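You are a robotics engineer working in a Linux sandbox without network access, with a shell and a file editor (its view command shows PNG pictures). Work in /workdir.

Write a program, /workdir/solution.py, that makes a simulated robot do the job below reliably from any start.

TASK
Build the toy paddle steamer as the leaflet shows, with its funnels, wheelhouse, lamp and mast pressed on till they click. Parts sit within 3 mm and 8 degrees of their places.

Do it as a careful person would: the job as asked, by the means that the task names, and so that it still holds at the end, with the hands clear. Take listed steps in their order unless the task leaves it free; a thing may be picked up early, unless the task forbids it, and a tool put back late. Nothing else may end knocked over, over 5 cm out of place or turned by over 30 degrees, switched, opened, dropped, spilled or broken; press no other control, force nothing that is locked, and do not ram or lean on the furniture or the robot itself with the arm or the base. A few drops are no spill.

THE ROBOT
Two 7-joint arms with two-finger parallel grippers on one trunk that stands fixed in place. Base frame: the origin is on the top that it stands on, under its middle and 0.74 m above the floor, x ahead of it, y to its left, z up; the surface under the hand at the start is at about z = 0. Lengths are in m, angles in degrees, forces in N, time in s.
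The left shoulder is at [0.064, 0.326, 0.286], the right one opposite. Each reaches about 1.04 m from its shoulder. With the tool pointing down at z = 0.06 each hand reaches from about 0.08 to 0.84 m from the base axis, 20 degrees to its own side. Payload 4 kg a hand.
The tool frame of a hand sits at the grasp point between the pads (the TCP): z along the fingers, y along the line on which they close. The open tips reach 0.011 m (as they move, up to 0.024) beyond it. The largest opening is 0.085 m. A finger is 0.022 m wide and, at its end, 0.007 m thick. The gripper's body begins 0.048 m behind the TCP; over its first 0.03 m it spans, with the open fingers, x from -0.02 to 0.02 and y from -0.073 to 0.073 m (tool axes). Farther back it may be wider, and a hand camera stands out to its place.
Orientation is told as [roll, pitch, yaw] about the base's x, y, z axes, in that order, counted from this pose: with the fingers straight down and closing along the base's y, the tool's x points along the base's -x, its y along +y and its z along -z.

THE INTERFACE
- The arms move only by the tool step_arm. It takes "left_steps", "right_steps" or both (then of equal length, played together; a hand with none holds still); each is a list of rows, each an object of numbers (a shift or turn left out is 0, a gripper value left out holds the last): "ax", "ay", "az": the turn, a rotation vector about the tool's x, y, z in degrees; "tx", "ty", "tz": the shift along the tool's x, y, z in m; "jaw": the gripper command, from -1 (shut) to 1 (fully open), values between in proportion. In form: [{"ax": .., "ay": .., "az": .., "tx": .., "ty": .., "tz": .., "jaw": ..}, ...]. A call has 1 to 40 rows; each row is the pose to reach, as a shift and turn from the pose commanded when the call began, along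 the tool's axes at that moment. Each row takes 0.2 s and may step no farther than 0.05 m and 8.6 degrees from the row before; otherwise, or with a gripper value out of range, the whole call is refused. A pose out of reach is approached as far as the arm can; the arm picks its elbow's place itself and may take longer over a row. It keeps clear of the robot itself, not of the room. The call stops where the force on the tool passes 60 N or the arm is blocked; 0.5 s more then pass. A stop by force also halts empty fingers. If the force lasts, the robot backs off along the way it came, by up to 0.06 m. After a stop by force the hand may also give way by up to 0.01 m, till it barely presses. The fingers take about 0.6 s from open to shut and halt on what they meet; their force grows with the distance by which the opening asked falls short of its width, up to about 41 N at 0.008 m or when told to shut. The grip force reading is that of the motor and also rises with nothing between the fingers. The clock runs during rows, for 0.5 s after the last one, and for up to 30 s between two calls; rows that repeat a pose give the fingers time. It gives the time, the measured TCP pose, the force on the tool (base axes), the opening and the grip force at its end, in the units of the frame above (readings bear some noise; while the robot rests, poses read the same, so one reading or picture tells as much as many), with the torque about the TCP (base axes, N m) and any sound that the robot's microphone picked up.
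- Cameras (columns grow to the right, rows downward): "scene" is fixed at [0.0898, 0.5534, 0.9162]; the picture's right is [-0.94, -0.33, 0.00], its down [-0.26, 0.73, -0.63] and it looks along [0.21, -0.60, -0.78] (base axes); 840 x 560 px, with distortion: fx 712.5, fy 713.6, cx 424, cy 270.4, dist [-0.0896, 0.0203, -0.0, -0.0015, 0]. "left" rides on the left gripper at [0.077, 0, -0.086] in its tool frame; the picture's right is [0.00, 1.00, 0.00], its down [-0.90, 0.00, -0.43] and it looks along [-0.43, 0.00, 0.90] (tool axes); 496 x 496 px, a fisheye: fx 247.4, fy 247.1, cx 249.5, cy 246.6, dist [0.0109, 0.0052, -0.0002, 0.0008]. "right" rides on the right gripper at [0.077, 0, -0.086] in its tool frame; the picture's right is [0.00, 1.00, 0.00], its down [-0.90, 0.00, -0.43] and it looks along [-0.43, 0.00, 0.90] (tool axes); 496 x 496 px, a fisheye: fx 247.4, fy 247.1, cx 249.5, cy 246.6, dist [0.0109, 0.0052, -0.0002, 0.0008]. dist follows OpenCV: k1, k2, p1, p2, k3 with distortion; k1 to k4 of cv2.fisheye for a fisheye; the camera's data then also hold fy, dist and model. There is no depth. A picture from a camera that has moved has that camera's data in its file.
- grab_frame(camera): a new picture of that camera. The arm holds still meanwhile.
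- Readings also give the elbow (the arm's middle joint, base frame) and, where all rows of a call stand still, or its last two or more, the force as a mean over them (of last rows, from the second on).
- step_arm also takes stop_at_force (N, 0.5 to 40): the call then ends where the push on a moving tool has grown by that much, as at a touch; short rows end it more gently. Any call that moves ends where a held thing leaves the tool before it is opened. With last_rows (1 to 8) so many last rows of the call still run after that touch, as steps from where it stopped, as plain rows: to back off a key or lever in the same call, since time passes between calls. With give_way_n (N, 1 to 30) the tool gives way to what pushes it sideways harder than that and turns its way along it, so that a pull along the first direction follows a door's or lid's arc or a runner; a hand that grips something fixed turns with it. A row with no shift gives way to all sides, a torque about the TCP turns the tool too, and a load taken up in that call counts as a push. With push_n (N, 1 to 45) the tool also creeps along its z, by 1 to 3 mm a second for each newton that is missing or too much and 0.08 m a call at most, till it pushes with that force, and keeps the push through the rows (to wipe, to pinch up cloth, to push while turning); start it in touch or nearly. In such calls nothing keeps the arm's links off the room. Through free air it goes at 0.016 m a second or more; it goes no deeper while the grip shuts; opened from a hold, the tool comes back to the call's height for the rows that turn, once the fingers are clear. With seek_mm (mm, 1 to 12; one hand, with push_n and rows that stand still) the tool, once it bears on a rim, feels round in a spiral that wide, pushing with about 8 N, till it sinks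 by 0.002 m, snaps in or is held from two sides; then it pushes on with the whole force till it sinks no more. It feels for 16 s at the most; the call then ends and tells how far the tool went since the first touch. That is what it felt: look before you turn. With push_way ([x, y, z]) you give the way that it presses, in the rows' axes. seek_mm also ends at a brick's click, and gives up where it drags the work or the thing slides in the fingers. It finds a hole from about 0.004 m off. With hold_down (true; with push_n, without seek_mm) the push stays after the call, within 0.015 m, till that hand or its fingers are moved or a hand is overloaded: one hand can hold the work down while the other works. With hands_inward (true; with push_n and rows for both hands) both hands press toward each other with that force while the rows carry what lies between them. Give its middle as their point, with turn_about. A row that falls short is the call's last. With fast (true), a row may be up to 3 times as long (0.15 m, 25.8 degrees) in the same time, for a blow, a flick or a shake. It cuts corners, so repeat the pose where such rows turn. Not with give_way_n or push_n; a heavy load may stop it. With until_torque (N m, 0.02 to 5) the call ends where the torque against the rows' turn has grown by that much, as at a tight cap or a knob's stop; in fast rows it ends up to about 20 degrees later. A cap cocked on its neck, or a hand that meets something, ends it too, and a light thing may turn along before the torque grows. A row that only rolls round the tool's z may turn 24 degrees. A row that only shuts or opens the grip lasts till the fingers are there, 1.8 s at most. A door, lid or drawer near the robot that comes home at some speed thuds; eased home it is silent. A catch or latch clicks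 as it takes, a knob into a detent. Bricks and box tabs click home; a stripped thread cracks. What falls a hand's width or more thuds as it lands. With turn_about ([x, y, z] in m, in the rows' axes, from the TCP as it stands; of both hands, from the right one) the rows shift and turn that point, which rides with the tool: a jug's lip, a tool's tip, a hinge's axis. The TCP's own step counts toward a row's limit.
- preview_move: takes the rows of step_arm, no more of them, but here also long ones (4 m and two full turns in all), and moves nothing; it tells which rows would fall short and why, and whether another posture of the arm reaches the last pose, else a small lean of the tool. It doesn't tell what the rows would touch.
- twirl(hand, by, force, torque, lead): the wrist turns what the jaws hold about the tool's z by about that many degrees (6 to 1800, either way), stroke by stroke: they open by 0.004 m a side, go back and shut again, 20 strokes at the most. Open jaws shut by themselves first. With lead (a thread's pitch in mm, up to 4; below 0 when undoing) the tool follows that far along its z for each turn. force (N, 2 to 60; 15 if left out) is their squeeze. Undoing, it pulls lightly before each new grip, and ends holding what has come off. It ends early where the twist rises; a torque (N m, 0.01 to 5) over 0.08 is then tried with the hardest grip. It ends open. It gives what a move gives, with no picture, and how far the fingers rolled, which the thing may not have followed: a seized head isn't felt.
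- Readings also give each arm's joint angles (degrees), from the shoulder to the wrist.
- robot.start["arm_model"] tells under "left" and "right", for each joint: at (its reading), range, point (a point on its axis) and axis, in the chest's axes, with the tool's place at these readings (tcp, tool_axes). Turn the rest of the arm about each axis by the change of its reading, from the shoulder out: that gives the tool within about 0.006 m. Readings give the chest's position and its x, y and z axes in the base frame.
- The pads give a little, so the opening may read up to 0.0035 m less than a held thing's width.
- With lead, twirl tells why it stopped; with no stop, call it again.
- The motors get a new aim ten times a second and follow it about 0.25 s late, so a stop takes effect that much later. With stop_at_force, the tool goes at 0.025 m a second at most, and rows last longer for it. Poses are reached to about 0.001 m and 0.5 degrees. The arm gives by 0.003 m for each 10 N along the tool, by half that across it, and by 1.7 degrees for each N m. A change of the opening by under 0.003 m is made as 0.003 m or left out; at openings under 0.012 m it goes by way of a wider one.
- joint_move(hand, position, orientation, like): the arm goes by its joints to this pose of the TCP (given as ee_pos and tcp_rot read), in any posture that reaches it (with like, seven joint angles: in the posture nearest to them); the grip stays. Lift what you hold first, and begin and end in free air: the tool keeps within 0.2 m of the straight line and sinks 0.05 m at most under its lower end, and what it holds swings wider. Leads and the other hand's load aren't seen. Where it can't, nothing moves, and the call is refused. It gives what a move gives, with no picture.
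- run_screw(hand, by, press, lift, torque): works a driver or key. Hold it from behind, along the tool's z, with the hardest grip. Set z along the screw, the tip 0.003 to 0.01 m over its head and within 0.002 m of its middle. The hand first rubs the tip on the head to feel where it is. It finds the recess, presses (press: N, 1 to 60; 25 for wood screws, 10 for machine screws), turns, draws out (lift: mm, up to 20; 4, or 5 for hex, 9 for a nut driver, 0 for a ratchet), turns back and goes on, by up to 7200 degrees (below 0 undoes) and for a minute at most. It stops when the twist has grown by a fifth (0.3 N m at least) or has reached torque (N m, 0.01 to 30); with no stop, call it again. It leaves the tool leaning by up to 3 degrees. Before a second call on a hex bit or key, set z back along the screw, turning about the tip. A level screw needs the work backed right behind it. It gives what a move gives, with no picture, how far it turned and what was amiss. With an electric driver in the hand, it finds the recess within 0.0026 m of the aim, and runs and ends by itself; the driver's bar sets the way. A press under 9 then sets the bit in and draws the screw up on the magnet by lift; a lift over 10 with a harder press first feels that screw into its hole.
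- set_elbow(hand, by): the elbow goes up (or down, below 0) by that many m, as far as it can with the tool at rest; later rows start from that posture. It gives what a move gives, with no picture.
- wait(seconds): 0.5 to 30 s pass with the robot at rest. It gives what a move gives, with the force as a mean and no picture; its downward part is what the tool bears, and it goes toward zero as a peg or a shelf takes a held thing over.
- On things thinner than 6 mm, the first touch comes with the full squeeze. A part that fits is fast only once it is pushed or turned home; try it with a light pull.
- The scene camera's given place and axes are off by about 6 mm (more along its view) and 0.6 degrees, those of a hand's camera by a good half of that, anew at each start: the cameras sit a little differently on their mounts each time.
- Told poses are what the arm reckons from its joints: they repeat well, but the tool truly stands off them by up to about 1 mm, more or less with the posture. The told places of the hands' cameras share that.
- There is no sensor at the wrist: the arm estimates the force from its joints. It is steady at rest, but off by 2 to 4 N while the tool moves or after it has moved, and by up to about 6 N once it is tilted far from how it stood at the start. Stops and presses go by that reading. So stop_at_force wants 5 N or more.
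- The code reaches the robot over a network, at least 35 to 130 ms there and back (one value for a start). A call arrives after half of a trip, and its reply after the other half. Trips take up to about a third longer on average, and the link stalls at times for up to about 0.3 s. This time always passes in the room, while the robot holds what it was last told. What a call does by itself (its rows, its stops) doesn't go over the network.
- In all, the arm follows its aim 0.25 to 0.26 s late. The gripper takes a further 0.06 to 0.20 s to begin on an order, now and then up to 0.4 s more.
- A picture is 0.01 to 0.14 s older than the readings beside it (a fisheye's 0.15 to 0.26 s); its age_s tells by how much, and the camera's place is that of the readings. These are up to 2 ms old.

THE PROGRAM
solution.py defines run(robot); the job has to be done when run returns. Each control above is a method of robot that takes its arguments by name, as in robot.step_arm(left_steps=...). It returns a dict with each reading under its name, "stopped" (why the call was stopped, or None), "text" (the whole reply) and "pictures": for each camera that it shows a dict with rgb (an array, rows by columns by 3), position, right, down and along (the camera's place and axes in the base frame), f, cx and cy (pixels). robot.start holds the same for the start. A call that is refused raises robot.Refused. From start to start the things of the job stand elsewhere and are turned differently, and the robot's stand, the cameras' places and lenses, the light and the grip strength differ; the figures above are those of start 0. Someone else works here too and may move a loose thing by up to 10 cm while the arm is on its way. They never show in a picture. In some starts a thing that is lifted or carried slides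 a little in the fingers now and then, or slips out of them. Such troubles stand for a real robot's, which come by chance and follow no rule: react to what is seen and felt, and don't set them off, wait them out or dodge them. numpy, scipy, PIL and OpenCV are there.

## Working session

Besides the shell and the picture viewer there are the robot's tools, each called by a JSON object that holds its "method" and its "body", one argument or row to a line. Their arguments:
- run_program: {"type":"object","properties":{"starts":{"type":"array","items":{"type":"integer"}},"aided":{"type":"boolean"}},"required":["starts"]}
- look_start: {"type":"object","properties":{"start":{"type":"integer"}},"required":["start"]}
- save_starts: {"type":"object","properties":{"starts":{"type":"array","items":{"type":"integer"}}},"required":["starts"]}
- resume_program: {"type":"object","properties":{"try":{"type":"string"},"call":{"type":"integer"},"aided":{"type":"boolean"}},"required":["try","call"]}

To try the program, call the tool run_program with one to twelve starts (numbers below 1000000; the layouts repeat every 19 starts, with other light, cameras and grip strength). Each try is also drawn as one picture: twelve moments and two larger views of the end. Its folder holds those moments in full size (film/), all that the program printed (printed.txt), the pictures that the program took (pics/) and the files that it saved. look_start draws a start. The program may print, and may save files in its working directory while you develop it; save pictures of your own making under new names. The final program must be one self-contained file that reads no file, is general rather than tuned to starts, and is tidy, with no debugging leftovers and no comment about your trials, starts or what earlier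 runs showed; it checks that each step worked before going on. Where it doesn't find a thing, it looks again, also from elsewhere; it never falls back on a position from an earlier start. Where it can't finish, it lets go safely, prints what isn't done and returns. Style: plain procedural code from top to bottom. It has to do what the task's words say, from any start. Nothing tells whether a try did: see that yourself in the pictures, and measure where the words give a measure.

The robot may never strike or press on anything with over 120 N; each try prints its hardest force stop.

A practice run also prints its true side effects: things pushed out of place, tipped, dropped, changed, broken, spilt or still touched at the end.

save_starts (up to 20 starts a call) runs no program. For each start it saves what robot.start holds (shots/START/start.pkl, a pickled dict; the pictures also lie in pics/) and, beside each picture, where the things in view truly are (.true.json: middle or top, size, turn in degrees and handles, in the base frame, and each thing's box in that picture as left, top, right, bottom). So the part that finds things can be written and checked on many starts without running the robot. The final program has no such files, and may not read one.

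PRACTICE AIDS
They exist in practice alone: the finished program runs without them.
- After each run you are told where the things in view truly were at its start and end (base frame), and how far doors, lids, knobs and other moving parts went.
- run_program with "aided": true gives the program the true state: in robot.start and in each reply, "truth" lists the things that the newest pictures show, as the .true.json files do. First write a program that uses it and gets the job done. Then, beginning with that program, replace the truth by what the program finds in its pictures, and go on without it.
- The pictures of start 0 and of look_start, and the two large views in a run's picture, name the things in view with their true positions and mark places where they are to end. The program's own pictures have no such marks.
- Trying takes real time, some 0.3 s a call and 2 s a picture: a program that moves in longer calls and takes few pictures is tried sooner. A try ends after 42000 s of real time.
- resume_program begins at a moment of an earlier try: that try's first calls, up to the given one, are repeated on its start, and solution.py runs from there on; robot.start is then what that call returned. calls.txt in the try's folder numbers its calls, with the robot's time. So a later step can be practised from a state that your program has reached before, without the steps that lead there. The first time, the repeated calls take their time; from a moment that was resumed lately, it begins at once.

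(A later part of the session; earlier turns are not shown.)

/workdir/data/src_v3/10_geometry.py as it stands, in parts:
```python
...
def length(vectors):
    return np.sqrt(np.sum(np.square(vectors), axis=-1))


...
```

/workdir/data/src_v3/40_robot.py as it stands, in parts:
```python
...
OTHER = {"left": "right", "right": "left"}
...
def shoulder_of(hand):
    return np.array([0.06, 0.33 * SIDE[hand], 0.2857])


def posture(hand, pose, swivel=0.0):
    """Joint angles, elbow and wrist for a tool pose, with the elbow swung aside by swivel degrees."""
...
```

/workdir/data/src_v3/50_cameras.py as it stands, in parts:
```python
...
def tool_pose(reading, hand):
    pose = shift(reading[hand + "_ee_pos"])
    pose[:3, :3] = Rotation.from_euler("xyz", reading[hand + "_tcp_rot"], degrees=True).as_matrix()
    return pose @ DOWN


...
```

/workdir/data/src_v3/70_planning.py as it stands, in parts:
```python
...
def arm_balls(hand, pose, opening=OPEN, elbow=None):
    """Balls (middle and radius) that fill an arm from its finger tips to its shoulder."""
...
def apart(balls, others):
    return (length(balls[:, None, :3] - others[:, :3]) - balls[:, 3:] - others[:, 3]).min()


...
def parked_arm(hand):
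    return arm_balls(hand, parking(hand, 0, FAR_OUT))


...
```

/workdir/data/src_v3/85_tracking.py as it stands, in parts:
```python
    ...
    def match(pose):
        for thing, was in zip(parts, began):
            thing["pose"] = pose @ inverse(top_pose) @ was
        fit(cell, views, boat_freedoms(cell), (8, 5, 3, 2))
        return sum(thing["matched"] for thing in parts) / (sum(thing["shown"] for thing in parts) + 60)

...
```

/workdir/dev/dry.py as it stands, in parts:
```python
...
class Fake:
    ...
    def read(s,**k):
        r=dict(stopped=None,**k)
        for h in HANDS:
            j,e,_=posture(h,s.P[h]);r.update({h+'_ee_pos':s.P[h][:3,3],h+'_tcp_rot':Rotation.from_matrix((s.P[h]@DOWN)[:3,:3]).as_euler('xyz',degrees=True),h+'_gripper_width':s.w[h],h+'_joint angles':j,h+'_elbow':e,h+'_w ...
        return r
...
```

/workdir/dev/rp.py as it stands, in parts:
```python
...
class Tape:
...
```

{"method": "resume_program", "body": {
  "try": "017_start108",
  "call": 517,
  "aided": true
}}

```text
start 108: the program ran to its end; ended at 1230 s after 11 calls; force stops 0; side effects: bt mast is still touched; picture: runs/020_start108/film.png
truly, at the start (base frame, m): paddle wheel axle middle [0.454, 0.284, 0.037], turned -4.0 degrees; main deck middle [0.405, -0.025, 0.025], turned -90.0 degrees; boat saloon middle [0.195, 0.062, 0.022], turned -60.0 degrees; upper deck middle [0.202, -0.316, 0.018], turned 79.0 degrees; funnel top middle [0.159, 0.268, 0.015], turned -170.0 degrees; funnel top middle [0.439, -0.194, 0.015], turned -2.0 degrees; wheelhouse roof middle [0.263, 0.319, 0.014], turned -7.0 degrees; lifeboat middle [0.205, -0.155, 0.016], turned -90.0 degrees; lifebuoy ring middle [0.241, 0.162, 0.014], turned -151.0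 degrees; lifebuoy ring middle [0.296, -0.22, 0.014], turned -102.0 degrees; cargo barrel middle [0.531, -0.367, 0.01], turned 17.0 degrees; boat flag middle [0.401, -0.394, 0.01], turned -3.0 degrees; boat funnel middle [0.326, 0.147, 0.021], turned 167.0 degrees; boat funnel middle [0.368, -0.204, 0.021], turned 78.0 degrees; boat wheelhouse middle [0.355, 0.259, 0.024], turned 162.0 degrees; boat lamp middle [0.129, 0.192, 0.008], turned 106.0 degrees
truly, at the end (base frame, m): paddle wheel axle middle [0.305, -0.004, 0.041], turned -90.0 degrees; main deck middle [0.306, -0.023, 0.065], turned -89.0 degrees; boat saloon middle [0.304, -0.003, 0.072], turned 91.0 degrees; upper deck middle [0.304, -0.004, 0.094], turned -91.0 degrees; funnel top middle [0.304, -0.027, 0.137], turned -60.0 degrees; funnel top middle [0.304, 0.018, 0.137], turned -19.0 degrees; wheelhouse roof middle [0.303, -0.06, 0.125], turned 85.0 degrees; lifeboat middle [0.304, 0.051, 0.101], turned 89.0 degrees; lifebuoy ring middle [0.303, 0.088, 0.064], turned 158.0 degrees; lifebuoy ring middle [0.303, 0.088, 0.073], turned 142.0 degrees; cargo barrel middle [0.307, -0.102, 0.069], turned -69.0 degrees; boat flag middle [0.401, -0.394, 0.01], turned -3.0 degrees; boat funnel middle [0.305, 0.018, 0.117], turned -44.0 degrees; boat funnel middle [0.305, -0.026, 0.117], turned -135.0 degrees; boat wheelhouse middle [0.303, -0.06, 0.116], turned -90.0 degrees; boat lamp middle [0.303, -0.06, 0.139], turned -94.0 degrees
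start [ 307.3 -132.6  126.4] [   0.4   -2.1 -135.2] F [0. 1. 4.] None | axle [305  -4  41] t0; deck [306 -23  65] t0; saloon [304  -3  72] t0; lifeboat [307  53 101] t0; lamp [303 -60 139] t0
0 [ 307.3 -132.5  126.3] [   0.4   -2.1 -135.2] F [-0.  1.  6.] None | axle [305  -4  41] t0; deck [306 -23  65] t0; saloon [304  -3  72] t0; lifeboat [306  53 101] t0; lamp [303 -60 139] t0
1 [ 307.4 -132.4  126.1] [   0.4   -2.1 -135.2] F [-0.  0.  8.] None | axle [305  -4  41] t0; deck [305 -23  65] t0; saloon [304  -3  72] t0; lifeboat [305  52 101] t0; lamp [303 -60 139] t0
2 [ 307.6 -132.4  125.9] [   0.4   -2.1 -135.2] F [-0.  0. 10.] None | axle [305  -4  41] t0; deck [305 -23  65] t0; saloon [304  -3  72] t0; lifeboat [305  52 101] t0; lamp [303 -60 139] t0
3 [ 307.1 -133.3  125.1] [   0.3   -2.  -135.2] F [-1. -1. 12.] snap | axle [305  -4  41] t0; deck [306 -23  65] t0; saloon [304  -3  72] t0; lifeboat [305  51 101] t0; lamp [303 -60 139] t0
end [ 307.2 -133.1  125.1] [   0.4   -1.9 -135.2] F [ 1. -2. 12.] None | axle [305  -4  41] t0; deck [306 -23  65] t0; saloon [304  -3  72] t0; lifeboat [304  51 101] t0; lamp [303 -60 139] t0
```

```bash
cd /workdir && cat > /tmp/q.py <<'E'
import glob,re,numpy as np
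for d in sorted(glob.glob('runs/01[67]*')):
    pos={};step='';last=None;out=[]
    for l in open(d+'/printed.txt'):
        if l.startswith('STEP'): step=l.split(' call')[0][5:]
        m=re.match(r' +(\d+) \S+ (\w) (\w+) \d+ \[([^\]]*)\]',l)
        if m:
            pos[m[2]]=np.array(m[4].split(),float)
            if m[3]=='take': last=m[2]
        if l.startswith('  plan') and 'None' not in l: plan=l.strip()
        if l.startswith('  held'):
            dist=np.linalg.norm(pos['l']-pos['r'])
            if dist>300: out.append(f'{step} {dist:.0f} {plan}')
    print(d[5:],sorted(set(out)))
E
python /tmp/q.py; cat dev/dry.py; grep -h "plan \(lamp\|wheelhouse\|barrel\|flag\)" runs/017*/printed.txt | grep -v None | awk '{print $2,$3,$4,$6,$7}' | sort | uniq | paste - - - - | head -40
```

```text
016_start100 []
016_start101 []
016_start102 []
016_start103 []
016_start104 []
016_start105 []
016_start106 []
016_start107 ["6 funnel 443 plan funnel (3.79, 'left', 0.006, 33, 60) 5.8s"]
016_start96 ["9 wheelhouse 300 plan wheelhouse (3.43, 'left', 0.006, 53, 38) 0.1s"]
016_start97 ["9 wheelhouse 310 plan wheelhouse (4.14, 'left', 0.006, 53, 38) 0.2s"]
016_start98 ["6 funnel 439 plan funnel (2.93, 'left', 0.006, 40, 53) 1.3s"]
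016_start99 []
017_start108 []
017_start109 []
017_start110 []
017_start111 []
017_start112 []
017_start113 []
017_start114 []
017_start115 []
017_start116 []
017_start117 ["12 lamp 412 plan lamp (6.6, 'left', 0.006, 17, 75) 4.0s", "12 lamp 413 plan lamp (6.6, 'left', 0.006, 17, 75) 4.0s", "12 lamp 573 plan lamp (6.6, 'left', 0.006, 17, 75) 4.0s"]
# dry.py <layouts> : kinematic dry run without pictures
exec(open('/workdir/dev/lib.py').read())
from scipy.spatial import cKDTree
import resource
class Refused(Exception): pass
class Fake:
    Refused=Refused
    def __init__(s):
        s.P={h:tool_at(h,*OVER_BOARD[-1]) if h=='right' else parking(h,0,24) for h in HANDS};s.w={h:OPEN for h in HANDS};s.start=s.read();s.reset()
    def reset(s): s.arm=s.hand=s.thing=1;s.rows=0;s.bad=0;s.who=''
    def read(s,**k):
        r=dict(stopped=None,**k)
        for h in HANDS:
            j,e,_=posture(h,s.P[h]);r.update({h+'_ee_pos':s.P[h][:3,3],h+'_tcp_rot':Rotation.from_matrix((s.P[h]@DOWN)[:3,:3]).as_euler('xyz',degrees=True),h+'_gripper_width':s.w[h],h+'_joint angles':j,h+'_elbow':e,h+'_wrist_force':[0,0,0]})
        return r
    def wait(s,**k): return s.read()
    set_elbow=wait
    def step_arm(s,**k):
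        h='left' if 'left_steps' in k else 'right';P=s.P[h];o=OTHER[h];c=s.cell;fr=sys._getframe(3).f_code.co_name
        tr=cKDTree(apply(s.P[o],hand_points(round(s.w[o],3),10*MM)));held=held_by(c,h)
        oth=[t for t in c['things'] if not among(t,held) and 'halo' not in t];T=cKDTree(cloud_of(oth)) if fr in('travel','park','look_across') else None
        for r in k[h+'_steps']:
            s.P[h]=P@nudge(np.r_[r['tx'],r['ty'],r['tz'],np.radians([r['ax'],r['ay'],r['az']])],0*Z);s.rows+=1
            if 'jaw' in r: s.w[h]=(r['jaw']+1)/2*OPEN+(10*MM if fr=='set_fingers' and sys._getframe(4).f_code.co_name=='take' else 0)
            s.arm=min(s.arm,apart(*(arm_balls(q,s.P[q],s.w[q]) for q in HANDS)));Q=apply(s.P[h],hand_points(round(s.w[h],3),10*MM));s.hand=min(s.hand,tr.query(Q,distance_upper_bound=.1)[0].min())
            if VERB and apart(*(arm_balls(q,s.P[q],s.w[q]) for q in HANDS))<.01: print('     arms',fr,h,k[h+'_steps'].index(r),s.P[h][:3,3]*1e3,s.P[o][:3,3]*1e3,s.arm)
            j=posture(h,s.P[h])[0];b=bool(j[3]>145 or j[3]<3 or abs(j[5])>117 or abs(j[6])>175);s.bad+=b
            if b and VERB and s.bad%4==1: print('     bad',fr,h,s.P[h][:3,3]*1e3,j.round())
            if T is not None:
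                d=T.query(Q,distance_upper_bound=.03)[0].min()
                if d<s.thing: s.thing=d;s.who=fr
                if d<.004 and VERB: print('     near',fr,h,k[h+'_steps'].index(r),len(k[h+'_steps']),d*1e3,Q[T.query(Q)[0].argmin()]*1e3,hand_points(round(s.w[h],3),10*MM)[T.query(Q)[0].argmin()]*1e3)
        return s.read(heard='snap' if 'push_n' in k else None)
def look(cell,h): return {'told':pose_of(cell,h)@cell['lenses'][h][1]}
def fit(*a,**k): pass
track_boat=check_neighbours=fit
def presence(*a): return 1
def look_closely(*a): return True
def survey_again(*a): OUT.append('SURVEY')
_la,_ps,_sa=look_across,plan_step,start_afresh
def start_afresh(*a): OUT.append('AFRESH');_sa(*a)
def look_across(cell,h,pts,eyes):
    v=_la(cell,h,pts,eyes);m=pts.mean(0);e=v['told'][:3,3];seen=in_sight(dict(cell['lenses'][h][0],hands={q:(pose_of(cell,q),width_of(cell,q)) for q in HANDS}),v['told'],pts,cell['things']).mean()
    OUT.append(f"obs({seen:.2f},{length(e-m)*100:.0f}cm,{angle(e-m,eyes[0]-m) if eyes else 0:.0f})");return v
def plan_step(cell,t,step):
    p=_ps(cell,t,step);x=(f"{t['kind'][:4]}:{p['hand'][0]}{p['cost']:.1f}({angle(p['pick'][:3,2],-Z):.0f},{angle(p['place'][:3,2],-Z):.0f})"+('' if p['direct'] else f"->{(p['place'][:2,3]*1e3).round()}") if p else 'NONE')
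    if OUT[-1:]!=[x]: OUT.append(x)
    return p
V=survey_views(0);LENS={v['hand']:(dict(v,rgb=None),inverse(v['hands'][v['hand']][0])@v['told']) for v in V};del V
for s in sys.argv[1:]:
    s,*ONLY=map(int,s.split(':'));VERB=bool(ONLY)
    t0=time.time();R=Fake();cell=R.cell=new_cell(R);old=pickle.load(open(f'/workdir/data/cell{s}.pkl','rb'));cell.update(things=[dict(t,views=[],pose=rest(old,t['kind'],t['pose']) if 'halo' not in t and lean_of(t)<4 else t['pose']) for t in old['things']],board=old['board'],lenses=LENS);cell['boat']={0:the(cell,'hull')};print('==',s);rows=0
    for step in range(1,18):
        if ONLY and step not in ONLY:
            t=min(loose_parts(cell,[STEPS[step][0]]),key=lambda t:gap(t['pose'],place_of(cell,step))[0]);t['pose']=place_of(cell,step);cell['boat'][step]=t;continue
        OUT=[];R.reset();ok=do_step(cell,step);rows+=R.rows;o=[x for x in OUT if x.startswith('obs')]
        weak=not o or float(o[-1][4:8])<.2 or int(o[-1].split(',')[1][:-2])>31 or not 35<int(o[-1].split(',')[2][:-1])<145
        if VERB or not ok or weak or R.arm<.021 or R.thing<.008 or R.bad or len(OUT)>3: print(' ',step,'' if ok else 'FAIL',*OUT[:12],f"arm{R.arm*1e3:.0f} hand{R.hand*1e3:.0f} thing{R.thing*1e3:.0f}{R.who} bad{R.bad}")
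        if not ok: break
    print('  rows',rows,'t',round(time.time()-t0),'MB',resource.getrusage(0).ru_maxrss//1024,flush=True)
barrel (0.63, 'right', 7, 8)	barrel (0.7, 'right', 7, 8)	barrel (0.79, 'right', 0, 0)	barrel (0.83, 'right', 8, 8)
barrel (0.87, 'right', 0, 0)	barrel (0.88, 'right', 15, 15)	barrel (0.91, 'right', 0, 0)	barrel (1.01, 'right', 1, 0)
barrel (1.02, 'right', 0, 0)	barrel (1.11, 'right', 7, 8)	barrel (1.12, 'right', 8, 8)	barrel (1.16, 'right', 0, 0)
barrel (1.25, 'right', 5, 8)	barrel (1.29, 'right', 0, 0)	barrel (1.29, 'right', 15, 15)	barrel (1.34, 'right', 0, 0)
barrel (1.37, 'right', 0, 0)	barrel (1.39, 'right', 7, 8)	barrel (1.5, 'right', 0, 0)	barrel (1.56, 'right', 0, 0)
barrel (1.97, 'right', 38, 38)	barrel (1.97, 'right', 5, 8)	barrel (2.44, 'right', 38, 38)	barrel (3.4, 'right', 30, 60)
barrel (3.89, 'right', 30, 60)	flag (0.84, 'right', 7, 7)	flag (1.03, 'right', 1, 0)	flag (1.15, 'right', 23, 23)
flag (1.23, 'right', 6, 7)	flag (1.26, 'right', 30, 30)	flag (1.27, 'right', 8, 8)	flag (1.4, 'right', 23, 23)
flag (1.48, 'right', 3, 0)	flag (1.59, 'right', 0, 0)	flag (1.59, 'right', 37, 37)	flag (1.63, 'right', 22, 23)
flag (1.71, 'right', 8, 7)	flag (1.72, 'right', 30, 30)	flag (1.76, 'right', 8, 8)	flag (1.85, 'right', 23, 23)
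flag (1.92, 'right', 8, 8)	flag (2.07, 'right', 37, 37)	flag (2.2, 'right', 8, 7)	flag (2.4, 'right', 8, 8)
flag (2.55, 'right', 45, 45)	flag (3.11, 'right', 45, 45)	lamp (0.67, 'left', 15, 15)	lamp (1.14, 'left', 15, 15)
lamp (1.2, 'left', 23, 23)	lamp (1.22, 'left', 8, 8)	lamp (1.57, 'left', 8, 8)	lamp (1.81, 'left', 15, 15)
lamp (1.94, 'left', 30, 30)	lamp (1.98, 'left', 16, 15)	lamp (2.02, 'left', 17, 8)	lamp (2.42, 'left', 30, 30)
lamp (3.82, 'right', 15, 75)	lamp (3.98, 'right', 15, 75)	lamp (4.3, 'right', 15, 75)	lamp (4.42, 'right', 15, 75)
lamp (5.31, 'right', 22, 68)	lamp (5.43, 'right', 16, 75)	lamp (5.44, 'right', 22, 68)	lamp (5.51, 'left', 23, 67)
lamp (5.53, 'right', 22, 68)	lamp (5.57, 'right', 22, 68)	lamp (5.67, 'right', 15, 75)	lamp (5.83, 'right', 23, 68)
lamp (5.99, 'right', 22, 68)	lamp (6.02, 'right', 22, 68)	lamp (6.08, 'left', 68, 22)	lamp (6.13, 'right', 15, 75)
lamp (6.6, 'left', 17, 75)	lamp (7.0, 'left', 30, 60)	lamp (7.15, 'left', 22, 68)	lamp (7.15, 'right', 22, 68)
lamp (7.2, 'left', 30, 60)	lamp (7.36, 'left', 21, 68)	lamp (7.4, 'left', 30, 60)	lamp (7.44, 'right', 22, 68)
wheelhouse (0.86, 'left', 7, 8)	wheelhouse (0.93, 'left', 8, 8)	wheelhouse (1.37, 'left', 7, 8)	wheelhouse (1.43, 'left', 8, 8)
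wheelhouse (1.64, 'left', 7, 8)	wheelhouse (2.13, 'left', 8, 8)	wheelhouse (3.24, 'left', 38, 53)	wheelhouse (3.84, 'right', 45, 45)
wheelhouse (3.86, 'right', 23, 68)	wheelhouse (3.99, 'right', 15, 75)	wheelhouse (4.11, 'right', 45, 45)	wheelhouse (4.29, 'right', 23, 68)
wheelhouse (4.35, 'right', 23, 68)	wheelhouse (4.35, 'right', 45, 45)	wheelhouse (4.37, 'left', 67, 23)	wheelhouse (4.49, 'right', 15, 75)
wheelhouse (4.52, 'left', 67, 23)	wheelhouse (4.57, 'right', 45, 45)	wheelhouse (4.79, 'right', 23, 68)	wheelhouse (4.93, 'left', 53, 38)
wheelhouse (4.96, 'left', 67, 23)	wheelhouse (5.04, 'left', 53, 38)	wheelhouse (5.12, 'right', 7, 83)	wheelhouse (5.22, 'left', 53, 38)
wheelhouse (5.45, 'left', 53, 38)	wheelhouse (5.59, 'left', 53, 38)	wheelhouse (5.6, 'right', 7, 83)	wheelhouse (5.64, 'right', 7, 83)
wheelhouse (5.68, 'right', 7, 83)	wheelhouse (6.11, 'left', 30, 60)	wheelhouse (6.3, 'right', 8, 83)	wheelhouse (6.52, 'left', 59, 30)
wheelhouse (6.88, 'right', 7, 83)	wheelhouse (7.33, 'right', 8, 83)		
```

```bash
cd /workdir && cat > /tmp/q.py <<'E'
exec(open('/workdir/dev/rp.py').read())
for d in sorted(glob.glob('/workdir/runs/01[67]*')):
    T=Tape(d.split('/')[-1],0);out=[]
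    for l in open(d+'/printed.txt'):
        m=re.match(r' +(\d+) \S+ (\w) (\w+) \d+ \[([^\]]*)\]',l)
        if m and m[3] in('down','take') and int(m[1]) in T.rec:
            h='left' if m[2]=='l' else 'right';P=tool_pose(T.rec[int(m[1])][1],h);j,e,w=posture(h,P)
            a=apart(arm_balls(h,P),parked_arm(OTHER[h]))
            if a<.085: out.append(f"{m[1]} {m[3]} {a*1e3:.0f}/{length(w-shoulder_of(OTHER[h]))*1e3:.0f}/{length((w-shoulder_of(OTHER[h]))[:2])*1e3:.0f}")
    print(d[-12:],out)
E
python /tmp/q.py
```

```text
016_start100 ['110 take 68/198/179', '111 take 70/187/179']
016_start101 ['213 take 24/192/177', '214 take 41/183/177']
016_start102 ['110 take 80/231/214', '133 take 65/165/164', '134 take 64/164/164']
016_start103 ['111 take 69/200/180', '112 take 72/190/181']
016_start104 ['114 take 42/170/144', '115 take 43/155/144', '137 take 54/157/152', '138 take 53/153/152']
016_start105 []
016_start106 ['113 take 47/192/172', '114 take 63/180/171']
016_start107 ['110 take 40/187/167', '111 take 58/175/167', '156 take 47/148/141', '157 take 42/142/141']
/016_start96 ['116 take 41/206/188', '117 take 56/195/188']
/016_start97 ['110 take 28/192/173', '111 take 46/181/173']
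/016_start98 ['163 take 68/216/199', '164 take 82/206/198']
/016_start99 ['110 take 59/185/165', '111 take 62/175/166', '228 take 64/173/163', '229 take 64/164/163']
017_start108 ['126 take 69/198/183', '127 take 73/189/183']
017_start109 []
017_start110 []
017_start111 ['108 take 63/220/203', '109 take 77/210/203']
017_start112 []
017_start113 ['115 take 71/205/191', '116 take 77/196/190']
017_start114 []
017_start115 []
017_start116 ['314 take 56/172/155', '315 take 55/163/155']
017_start117 ['334 down 26/126/118', '345 down 21/121/110']
```

```bash
cd /workdir && cat src/60_finding.py; cat src/58_maps.py
```

```text
# ---------------------------------------------------------------- finding things

# Hue, its tolerance, and the ranges of saturation and of brightness (the grey board is 1).
PAINTS = {"red": (2, 8, 0.33, 2, 0.4, 9), "orange": (21, 6, 0.45, 2, 0.6, 9), "brown": (22, 8, 0.3, 2, 0, 1.2),
          "tan": (36, 3, 0.4, 0.7, 0.6, 9), "yellow": (47, 5, 0.55, 2, 0.5, 9), "green": (125, 35, 0.25, 2, 0.2, 9),
          "blue": (220, 12, 0.33, 2, 0.4, 9), "grey": (0, 180, 0, 0.08, 0.7, 1.3),
          "pale": (0, 180, 0, 0.3, 0.55, 9), "dark": (0, 180, 0, 0.35, 0, 0.9)}
ROUGHLY = {"white": "pale", "glazed": "pale", "black": "dark"}
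TABLE_BRIGHTNESS = 1.7
SCORE = itemgetter("score")


def within(values, low, high, softness):
    return np.clip(np.minimum(values - low, high - values) / softness + 1, 0, 1)


def paint_map(cell, view, paint):
    """How much each pixel looks like a paint, from 0 to 1. Black and white go by what lies behind them."""
    hue, tint, bright = cv2.split(cv2.cvtColor(view["rgb"] / cell["greys"][view["hand"]], cv2.COLOR_RGB2HSV))
    if paint == "glazed":
        return np.maximum(likeness(cell, view, "white"), cv2.dilate(likeness(cell, view, "blue"), None))
    if paint in PAINTS:
        middle, tolerance, *ranges = PAINTS[paint]
        return (within(wrap(hue - middle), -tolerance, tolerance, 3) * within(tint, *ranges[:2], 0.1)
                * within(bright, *ranges[2:], 0.2))
    pixels = project(view, camera_of(cell, view), apply(cell["board"]["pose"], shape_of("board")["points"]))
    on_board = cv2.fillConvexPoly(np.zeros_like(bright), cv2.convexHull(pixels.round().astype(np.int32)), 1)
    ratio = 100 * bright / cv2.blur(TABLE_BRIGHTNESS - (TABLE_BRIGHTNESS - 1) * cv2.erode(on_board, None), (3, 3))
    plain = np.where((tint < 0.25) & (ratio > 50), ratio, 100).clip(60, 140).astype(np.uint8)
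    near, wide = cv2.medianBlur(plain, 61), cv2.medianBlur(plain, 241).astype(np.float32)
    if paint == "black":
        return within(tint * bright, 0, 0.12, 0.08) * within(ratio / near, 0, 0.6, 0.25) * within(tint, 0, 0.3, 0.15)
    contrast = ratio / np.minimum(near, 1.15 * wide)
    return np.where(on_board > 0, within(tint, 0, 0.15, 0.05) * within(contrast, 1.2, 9, 0.12),
                    within(tint, 0, 0.07 + 0.05 * within(contrast, 0, 0.8, 0.1), 0.04) * within(bright, 1, 9, 0.2))


def likeness(cell, view, paint):
    """The paint map, of which each picture keeps the last."""
    if paint not in view["maps"]:
        view["maps"] = {paint: paint_map(cell, view, paint).astype(np.float32)}
    return view["maps"][paint]


@lru_cache(maxsize=None)
def attitudes(kind):
    """The ways a part can lie: the attitude, the yaw after which it repeats, and how unusual it is."""
    period = 1 if kind in ROUND else 180 if kind in TWO_ENDED else 360
    overturned = {"main deck": 0.15, "upper deck": 0.08, "funnel": 0.08, "lifeboat": 0.08}
    on_back = {"funnel": 0, "wheelhouse": 0, "lamp": 0, "barrel": 0, "funnel top": 0.08, "lifeboat": 0.08, "mast": 0.15}
    on_side = {"saloon": 0.08, "wheelhouse": 0.08, "flag": 0.08}
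    ways = ((np.eye(4), period, {kind: 0}), (turn(X, 180), period, overturned), (turn(X, 90), 360, on_side),
            (turn(Y, -90), 180 if kind in REVERSIBLE else 360, on_back))
    return [(attitude, repeat, handicaps[kind]) for attitude, repeat, handicaps in ways if kind in handicaps]


def grid_step(kind):
    return max(2.5 * MM, shape_of(kind)["radius"] / 20)


@lru_cache(maxsize=None)
def templates(kind):
    """For each attitude: the heights that show, its handicap, and a pose and a footprint for each yaw."""
    shape, step, found = shape_of(kind), grid_step(kind), []
    half = int(shape["radius"] / step) + 4
    for attitude, period, handicap in attitudes(kind):
        skin = apply(attitude, shape["skin"])
        size = np.ptp(skin, axis=0)
        heights = [np.average(skin[:, 2] - skin[:, 2].min(), weights=apply(attitude, shape["normals"])[:, 2].clip(0))]
        if size[2] > 1.2 * size.min():
            heights = size[2] * np.array([0.2, 0.5, 0.8])
        poses = [turn(Z, yaw) @ attitude @ shift(-shape["middle"])
                 for yaw in np.arange(0, period, round(80 * step / shape["radius"]))]
        footprints = []
        for pose in poses:
            inside = np.zeros((2 * half + 1, 2 * half + 1), np.float32)
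            for piece in shape["solids"]:
                if piece["paint"] == shape["paint"]:
                    corners = apply(pose, piece["corners"])[:, 1::-1] / step
                    corners -= 0.4 * unit(corners - corners.mean(0))
                    cv2.fillConvexPoly(inside, cv2.convexHull(((corners + half) * 16).astype(np.int32)), 1, 8, 4)
            rim = cv2.dilate(inside, np.ones((7, 7))) - cv2.dilate(inside, np.ones((3, 3)))
            footprints.append(inside / inside.sum() - 0.7 * rim / rim.sum())
        found.append((heights, handicap, poses, footprints))
    return found


def guesses(cell, views, kind, area):
    """The poses in an area at which a part's footprint matches its paint best."""
    xs, ys = (np.arange(low, high, grid_step(kind)) for low, high in area.T)
    ground = np.stack(np.meshgrid(xs, ys, [0.0], indexing="ij"), -1)[:, :, 0]
    ground[..., 2] = floor_under(cell, ground)
    coarse, sights = ground[1::3, 1::3] + 12 * MM * Z, []
    for view in views:
        camera = camera_of(cell, view)
        seen = in_sight(view, camera, coarse.reshape(-1, 3), cell["things"]).reshape(coarse.shape[:2])
        weight = cv2.resize(seen * (0.3 / length(coarse - camera[:3, 3])) ** 2, (len(ys), len(xs)))
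        sights.append((view, camera, weight, likeness(cell, view, shape_of(kind)["paint"])))
    total = sum(weight for _, _, weight, _ in sights) + 0.3
    found, near = [], max(4, int(0.6 * shape_of(kind)["radius"] / grid_step(kind)))
    for heights, handicap, poses, footprints in templates(kind):
        plan = sum(weight * sample(image, project(view, camera, ground + height * Z))
                   for view, camera, weight, image in sights for height in heights) / total / len(heights)
        scores = np.array([cv2.filter2D(plan.astype(np.float32), -1, footprint, borderType=cv2.BORDER_CONSTANT)
                           for footprint in footprints])
        best = scores.max()
        for _ in range(2 if handicap else 5):
            if scores.max() < max(0.08, 0.45 * best):
                break
            _, i, j = np.unravel_index(scores.argmax(), scores.shape)
            patch = np.s_[max(i - near, 0):i + near + 1, max(j - near, 0):j + near + 1]
            local, here = scores[(slice(None), *patch)].reshape(len(scores), -1), []
            for k in np.argsort(-local.max(1)):
                if local[k].max() > 0.65 * local.max() and all(gap(poses[k], other)[1] > 25 for other in here):
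                    spot = ground[patch].reshape(-1, 3)[local[k].argmax()]
                    here.append(shift(spot) @ poses[k])
            found += here[:20 if local.max() > 0.8 * best else 6]
            scores[(slice(None), *patch)] = 0
    return found


def evidence(cell, views, thing, paint, keenness):
    """How well a thing's edges show, how much of a paint lies in and round it, and how much of it is in sight."""
    shape, blockers = shape_of(thing["kind"]), [thing] + [t for t in cell["things"] if t is not thing]
    sums, exposed = np.array([0, 0, 0, 8.0]), 0
    for view in views:
        camera = view["camera"]
        eye = apply(inverse(thing["pose"]), camera[:3, 3])
        chosen = facing_edges(shape, eye)
        facing = np.sum(shape["normals"] * unit(eye - shape["skin"]), 1) * (shape["skin paints"] == shape["paint"])
        faces = np.flatnonzero(facing > 0.25)[::1 + len(facing) // 500]
        spots = apply(thing["pose"], np.vstack([shape["points"][chosen], shape["skin"][faces]]))
        edges_seen, faces_seen = np.split(in_sight(view, camera, spots, blockers), [len(chosen)])
        if edges_seen.sum() < 4 or not faces_seen.any():
            continue
        exposed = max(exposed, faces_seen.mean())
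        points, pixels, normals, sizes = draw_edges(view, camera, shape, thing["pose"], chosen[edges_seen])
        inner = behind_thing(thing, 2 * points - camera[:3, 3], camera[:3, 3], -0.3 * MM)
        miss, clear = find_edges(view, pixels, normals, 2)
        image, outline = likeness(cell, view, paint), sizes * ~inner
        inside = np.average(sample(image, project(view, camera, spots[len(chosen):][faces_seen])),
                            weights=facing[faces][faces_seen])
        sums += [sizes @ (np.minimum(keenness * clear, 1) * np.exp(-(miss / 0.9) ** 2) - 0.3 * inner),
                 outline.sum() * inside, outline @ sample(image, pixels + 2.5 * normals), outline.sum()]
    return *sums[:3] / sums[3], exposed


def presence(cell, views, thing):
    """How well the pictures bear out a thing where it is expected: about 0 for not at all, 1 for entirely."""
    paint = shape_of(thing["kind"])["paint"]
    edges, inside, _, exposed = evidence(cell, views, thing, ROUGHLY.get(paint, paint), 2.5)
    return edges * min(inside / 0.3, exposed / 0.15, 1)


def intrusion(cell, thing):
    """The share of a thing's surface, or of the layer just under it, that lies inside other things."""
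    shape = shape_of(thing["kind"])
    layers = np.array([shape["skin"], shape["skin"] - 3 * MM * shape["normals"]])
    skin = apply(thing["pose"], layers[:, ::1 + len(shape["skin"]) // 150])
    inside = np.zeros(skin.shape[:2], bool)
    for other in cell["things"]:
        reach = shape["radius"] + shape_of(other["kind"])["radius"]
        if other is not thing and length(centre_of(other) - centre_of(thing)) < reach:
            points = apply(inverse(other["pose"]), skin)
            for planes in (piece["planes"] for piece in shape_of(other["kind"])["solids"]):
                inside |= (points @ planes[:, :3].T + planes[:, 3]).max(2) < other.get("halo", 0) - 2 * MM
    return inside.mean(1).max()


def resemblance(cell, views, thing):
    """Like presence, but stricter, since it has to tell a part from all else on the table."""
    edges, inside, outside, exposed = evidence(cell, views, thing, shape_of(thing["kind"])["paint"], 1)
    return ((0.7 * edges + 0.5 * (min(inside, 0.75) - outside)) * min(inside / 0.35, exposed / 0.3, 1)
            * within(intrusion(cell, thing), 0, 0.12, 0.3))


def lean_of(thing):
    """By how many degrees a part is off lying flat."""
    upward = abs(thing["pose"][2, :3])
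    if thing["kind"] in ROUND + ("axle",):
        along = upward[1 if thing["kind"] == "axle" else 2]
        upward = [along, np.sqrt(abs(1 - along ** 2))]
    return np.degrees(np.arccos(min(max(upward), 1)))


def resting_freedom(cell, thing, slack):
    """A part that lies flat can only slide and spin; one that is propped on something can tip too."""
    corners = apply(thing["pose"], shape_of(thing["kind"])["corners"])
    flat = lean_of(thing) < 1.6 and abs(floor_under(cell, centre_of(thing)) - corners[:, 2].min()) < MM
    pivot = shift(centre_of(thing))
    return freedom([thing], pivot, (slack, slack, 0.02 if flat else 2), (0.01, 0.01, 12) if flat else (8, 8, 12))


def best_views(cell, views, thing, count=3):
    shape = shape_of(thing["kind"])
    points = apply(thing["pose"], shape["skin"][::len(shape["skin"]) // 20])
    others = [other for other in cell["things"] if other is not thing]
    cameras = [camera_of(cell, view) for view in views]
    worth = np.array([np.mean(in_sight(view, camera, points, others) / length(points - camera[:3, 3]))
                      for view, camera in zip(views, cameras)])
    return [views[i] for i in np.argsort(-worth)[:count] if worth[i] > 0.4 * worth.max()]


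def try_pose(cell, views, kind, pose):
    """Fit a part from a pose at which it may rest, and score the outcome."""
    thing = {"kind": kind, "pose": pose}
    thing["views"] = best_views(cell, views, thing)
    reaches = (10, 6, 4) if shape_of(kind)["radius"] > 0.05 else (5, 3)
    fit(cell, thing["views"], [resting_freedom(cell, thing, 4)], reaches)
    resting = rest(cell, kind, thing["pose"])
    if lean_of(thing) < 4 and gap(resting, thing["pose"])[0] < 4 * MM:
        thing["pose"] = resting
    fit(cell, thing["views"], [resting_freedom(cell, thing, 2)], (2.5, 2))
    thing["score"] = resemblance(cell, thing["views"], thing)
    return thing


@lru_cache(maxsize=None)
def upsides(kind):
    """The directions, in a part's frame, that can point up when it lies still, and how unusual each is."""
    ways = [(*(attitude @ same)[2, :3], odd) for attitude, _, odd in attitudes(kind) for same in symmetries(kind)]
    return np.array(ways)[:, :3], np.array(ways)[:, 3]


def oddness(cell, thing):
    """How much it speaks against a pose that the part lies in an unusual way, leans, floats or has sunk in."""
    ups, odd = upsides(thing["kind"])
    askew = np.degrees(np.arccos((ups @ thing["pose"][2, :3]).clip(-1, 1)))
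    afloat = gap(rest(cell, thing["kind"], thing["pose"]), thing["pose"])[0]
    return np.min(odd + 0.003 * (askew - 35).clip(0)) + 0.003 * lean_of(thing) + 25 * max(0, afloat - 1.5 * MM)


def variant(cell, thing, dice):
    """Another pose to try: the first guess jogged, or on uneven ground the fitted pose tipped or on another side."""
    kind, shape, luck = thing["kind"], shape_of(thing["kind"]), dice.random()
    twist = dice.normal(size=6) * [4 * MM, 4 * MM, 0, 0.14, 0.14, 0.16]
    outline = 1.25 * apply(thing["pose"], shape["cloud"]) - 0.25 * centre_of(thing)
    if luck < 0.5 or np.ptp(floor_under(cell, outline)) < MM:
        guess = nudge(twist * [1, 1, 0, 0, 0, 1], apply(thing["guess"], shape["middle"])) @ thing["guess"]
        return settle(cell, kind, guess), guess
    if luck < 0.75:
        return rest(cell, kind, nudge(twist, centre_of(thing)) @ thing["pose"]), thing["guess"]
    quarters = Rotation.create_group("O").as_rotvec()[dice.integers(24)]
    return rest(cell, kind, thing["pose"] @ nudge(np.r_[0 * Z, quarters], shape["solids"][0]["middle"])), thing["guess"]


def search(cell, views, kind, area=WORKSPACE):
    """The likeliest place of a part that is not among the known things, with its score."""
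    cell = dict(cell, things=[{"halo": MM, **thing} for thing in cell["things"]])
    rivals, dice = [], np.random.default_rng(0)

    def attempt(pose, guess):
        thing = dict(try_pose(cell, views, kind, pose), guess=guess)
        thing["score"] -= oddness(cell, thing)
        alike = [other for other in rivals if length(centre_of(other) - centre_of(thing)) < 10 * MM
                 and gap(nearest_twin(kind, other["pose"], thing["pose"]), thing["pose"])[1] < 20]
        rivals[:] = sorted([other for other in rivals if not among(other, alike)] + [max(alike + [thing], key=SCORE)],
                           key=SCORE, reverse=True)

    on_pegs = [cell["board"]["pose"] @ shift(x * MM, y * MM, 0) for x, y in BOARD_PEGS if kind == "mast"]
    for guess in guesses(cell, views, kind, area) + on_pegs:
        attempt(settle(cell, kind, guess), guess)
    for count in range(200):
        if not rivals or rivals[0]["score"] < 0.2 or count > max(30, 700 * (1.02 - rivals[0]["score"])):
            break
        close = [thing for thing in rivals[:16] if thing["score"] > 0.55 * rivals[0]["score"]]
        attempt(*variant(cell, close[int(dice.random() ** 2 * len(close))], dice))
    return rivals[0] if rivals else {"kind": kind, "score": 0}


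def balance_colours(cell, views):
    """Take each camera's grey from the dull middle tones under it, which are mostly the board's."""
    for hand in HANDS:
        colours = np.vstack([view["rgb"][80:290:3, 80:420:3].reshape(-1, 3) for view in views if view["hand"] == hand])
        grey = np.median(colours[colours.min(1) > 0.65 * colours.max(1)], 0)
        for _ in range(3):
            ratios = colours / grey
            grey = np.median(colours[(ratios.min(1) > 0.9 * ratios.max(1)) & (abs(ratios[:, 1] - 1) < 0.35)], 0)
        cell["greys"][hand] = grey


def find_board(cell, views):
    bare = dict(cell, board=None)
    guess = rest(bare, "board", guesses(bare, views, "board", WORKSPACE)[0])
    guess = guess @ turn(Z, 180 * (guess[0, 0] < 0))
    tries = [{"kind": "board", "pose": shift(x, y, 0) @ guess @ turn(Z, yaw)}
             for x, y, yaw in product((-0.015, 0, 0.015), (-0.02, 0, 0.02), (-1, 1))]
    for board in tries:
        fit(bare, views, [freedom([board], board["pose"], (15, 15, 0), (0, 0, 4))], (10, 7, 4, 2, 2))
    return max(tries, key=lambda board: board["matched"])


def find_leaflet(cell, views):
    """The leaflet is the stretch of paper white that leans back behind the board's far side."""
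    foot = cell["board"]["pose"] @ shift((BOARD[0] + 35) * MM, 0, 0)
    ys, shares = np.meshgrid(np.arange(-0.5, 0.5, 2 * MM), np.linspace(0.03, 0.4, 25))
    face = apply(foot, np.stack([0.142 * shares, ys, 0.27 * shares], -1))
    votes = 0
    for view in views:
        camera = camera_of(cell, view)
        seen = in_sight(view, camera, face.reshape(-1, 3), cell["things"]).reshape(ys.shape)
        votes += (seen * (sample(likeness(cell, view, "white"), project(view, camera, face)) - 0.4)).sum(0)
    leaflet = {"kind": "leaflet", "pose": foot @ shift(0, ys[0, np.convolve(votes, np.ones(209), "same").argmax()], 0)}
    fit(cell, views, [freedom([leaflet], leaflet["pose"], (3, 3, 0), (0, 0, 0.3))], (4, 3, 2))
    return dict(leaflet, halo=5 * MM)


# ---------------------------------------------------------------- the table as a map

MAP_CORNER, MAP_STEP, MAP_SIZE = np.array([-0.2, -0.7]), 2 * MM, (560, 700)
WORKSPACE = np.array([[0.0, -0.5], [0.72, 0.5]])


def cloud_of(things):
    clouds = [np.zeros((0, 3))]
    for thing in things:
        shape = shape_of(thing["kind"])
        clouds.append(apply(thing["pose"], shape["cloud"]))
        if "halo" in thing:
            clouds.append(apply(thing["pose"], shape["skin"] + 2 * thing["halo"] * shape["normals"]))
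    return np.vstack(clouds)


def map_cells(points):
    cells = ((points[..., :2] - MAP_CORNER) / MAP_STEP).astype(int).clip(0, np.subtract(MAP_SIZE, 1))
    return cells[..., 0], cells[..., 1]


def height_map(things, margin):
    """How high anything rises within a margin of each spot."""
    heights, cloud = np.zeros(MAP_SIZE, np.float32), cloud_of(things)
    np.maximum.at(heights, map_cells(cloud), cloud[:, 2])
    heights = cv2.morphologyEx(heights, cv2.MORPH_CLOSE, np.ones((5, 5)))
    return cv2.dilate(heights, cv2.getStructuringElement(cv2.MORPH_ELLIPSE, (2 * round(margin / MAP_STEP) + 1,) * 2))


def floor_under(cell, points, margin=0.0):
    """The height of the board or the table under each point, or that of the cell's relief if it has one."""
    if not cell["board"]:
        return np.zeros(points.shape[:-1])
    inside = abs(apply(inverse(cell["board"]["pose"]), points)[..., :2]) < np.multiply(BOARD[:2], MM) + margin
    heights = BOARD[2] * MM * (inside[..., 0] & inside[..., 1])
    return np.maximum(heights, cell["relief"][map_cells(points)]) if "relief" in cell else heights


def rest(cell, kind, pose):
    """A part let straight down, or lifted, till it just touches what is under it."""
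    points = apply(pose, shape_of(kind)["cloud"])
    return shift(np.max(floor_under(cell, points) - points[:, 2]) * Z) @ pose


def settle(cell, kind, pose):
    """Where a part comes to rest from a pose, tipping over an edge if it has to."""
    shape = shape_of(kind)
    body = np.vstack([shape["corners"], shape["skin"][::1 + len(shape["skin"]) // 400]])
    centre = apply(pose, shape["skin"].mean(0))
    tips = np.radians([size * turn(Z, a)[:3, 0] for size in (12, 5, 1.5) for a in range(0, 360, 30)] + [0 * Z])
    turns = Rotation.from_rotvec(-tips).as_matrix()
    for _ in range(12):
        points = (apply(pose, body) - centre) @ turns + centre
        lifts = (floor_under(cell, points) - points[..., 2]).max(1)
        best = np.argmin(lifts + 0.5 * MM * length(tips))
        pose, centre = nudge(np.r_[lifts[best] * Z, tips[best]], centre) @ pose, centre + lifts[best] * Z
        if not tips[best].any():
            break
    return pose
```

```bash
cd /workdir && cat dev/ed.py && cat src/10_geometry.py | sed -n 1,83p
```

```text
import re
def sub(f,*pairs):
    import glob;f=glob.glob('/workdir/src/'+f+'*')[0] if len(f)<4 else f
    s=open(f).read()
    for a,b in zip(pairs[::2],pairs[1::2]):
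        assert a in s,(f,a)
        s=s.replace(a,b)
    open(f,'w').write(s)
def func(name,new):
    import glob
    f=[f for f in glob.glob('/workdir/src/*.py') if '\ndef '+name+'(' in open(f).read()];assert len(f)==1,(name,f);f=f[0]
    s=open(f).read();a=s.index('\ndef '+name+'(')+1;m=re.search(r'\n\n\n|\n*\Z',s[a:])
    open(f,'w').write(s[:a]+new.strip('\n')+s[a+m.start():] if new else s[:a]+s[a+m.end():])
from functools import lru_cache
from itertools import product
from operator import itemgetter

import cv2
import numpy as np
from numpy.linalg import inv as inverse
from scipy.spatial import ConvexHull
from scipy.spatial.transform import Rotation

MM = 0.001
X, Y, Z = np.eye(3)
HANDS = ("left", "right")
DOWN = np.diag([-1.0, 1.0, -1.0, 1.0])


# ---------------------------------------------------------------- poses (4 x 4 matrices)

def shift(*vector):
    pose = np.eye(4)
    pose[:3, 3] = np.ravel(vector)
    return pose


def turn(axis, degrees):
    pose = np.eye(4)
    pose[:3, :3] = cv2.Rodrigues(unit(axis) * np.radians(degrees))[0]
    return pose


def frame(x, y, z, origin):
    pose = np.eye(4)
    pose[:3] = np.column_stack([x, y, z, origin])
    return pose


def apply(pose, points):
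    return points @ pose[:3, :3].T + pose[:3, 3]


def nudge(twist, pivot):
    """A shift (first three numbers) and a rotation vector (last three) about a pivot."""
    pose = np.eye(4)
    pose[:3, :3] = cv2.Rodrigues(np.array(twist[3:], float))[0]
    pose[:3, 3] = pivot - pose[:3, :3] @ pivot + twist[:3]
    return pose


def rotation_between(a, b):
    return Rotation.from_matrix(b[:3, :3] @ a[:3, :3].T).as_rotvec()


def gap(a, b):
    """Distance and angle (degrees) between two poses."""
    cosine = (np.sum(a[:3, :3] * b[:3, :3]) - 1) / 2
    return length(a[:3, 3] - b[:3, 3]), np.degrees(np.arccos(np.clip(cosine, -1, 1)))


def blend(a, b, share):
    return nudge(share * np.r_[b[:3, 3] - a[:3, 3], rotation_between(a, b)], a[:3, 3]) @ a


def length(vectors):
    return np.sqrt(np.sum(np.square(vectors), axis=-1))


def unit(vectors):
    vectors = np.asarray(vectors, float)
    return vectors / (length(vectors)[..., None] + 1e-12)


def angle(a, b):
    return np.degrees(np.arccos(np.clip(unit(a) @ unit(b), -1, 1)))


def heading(vector):
    return np.degrees(np.arctan2(vector[1], vector[0]))


def wrap(degrees, period=360):
    return (degrees + period / 2) % period - period / 2
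```

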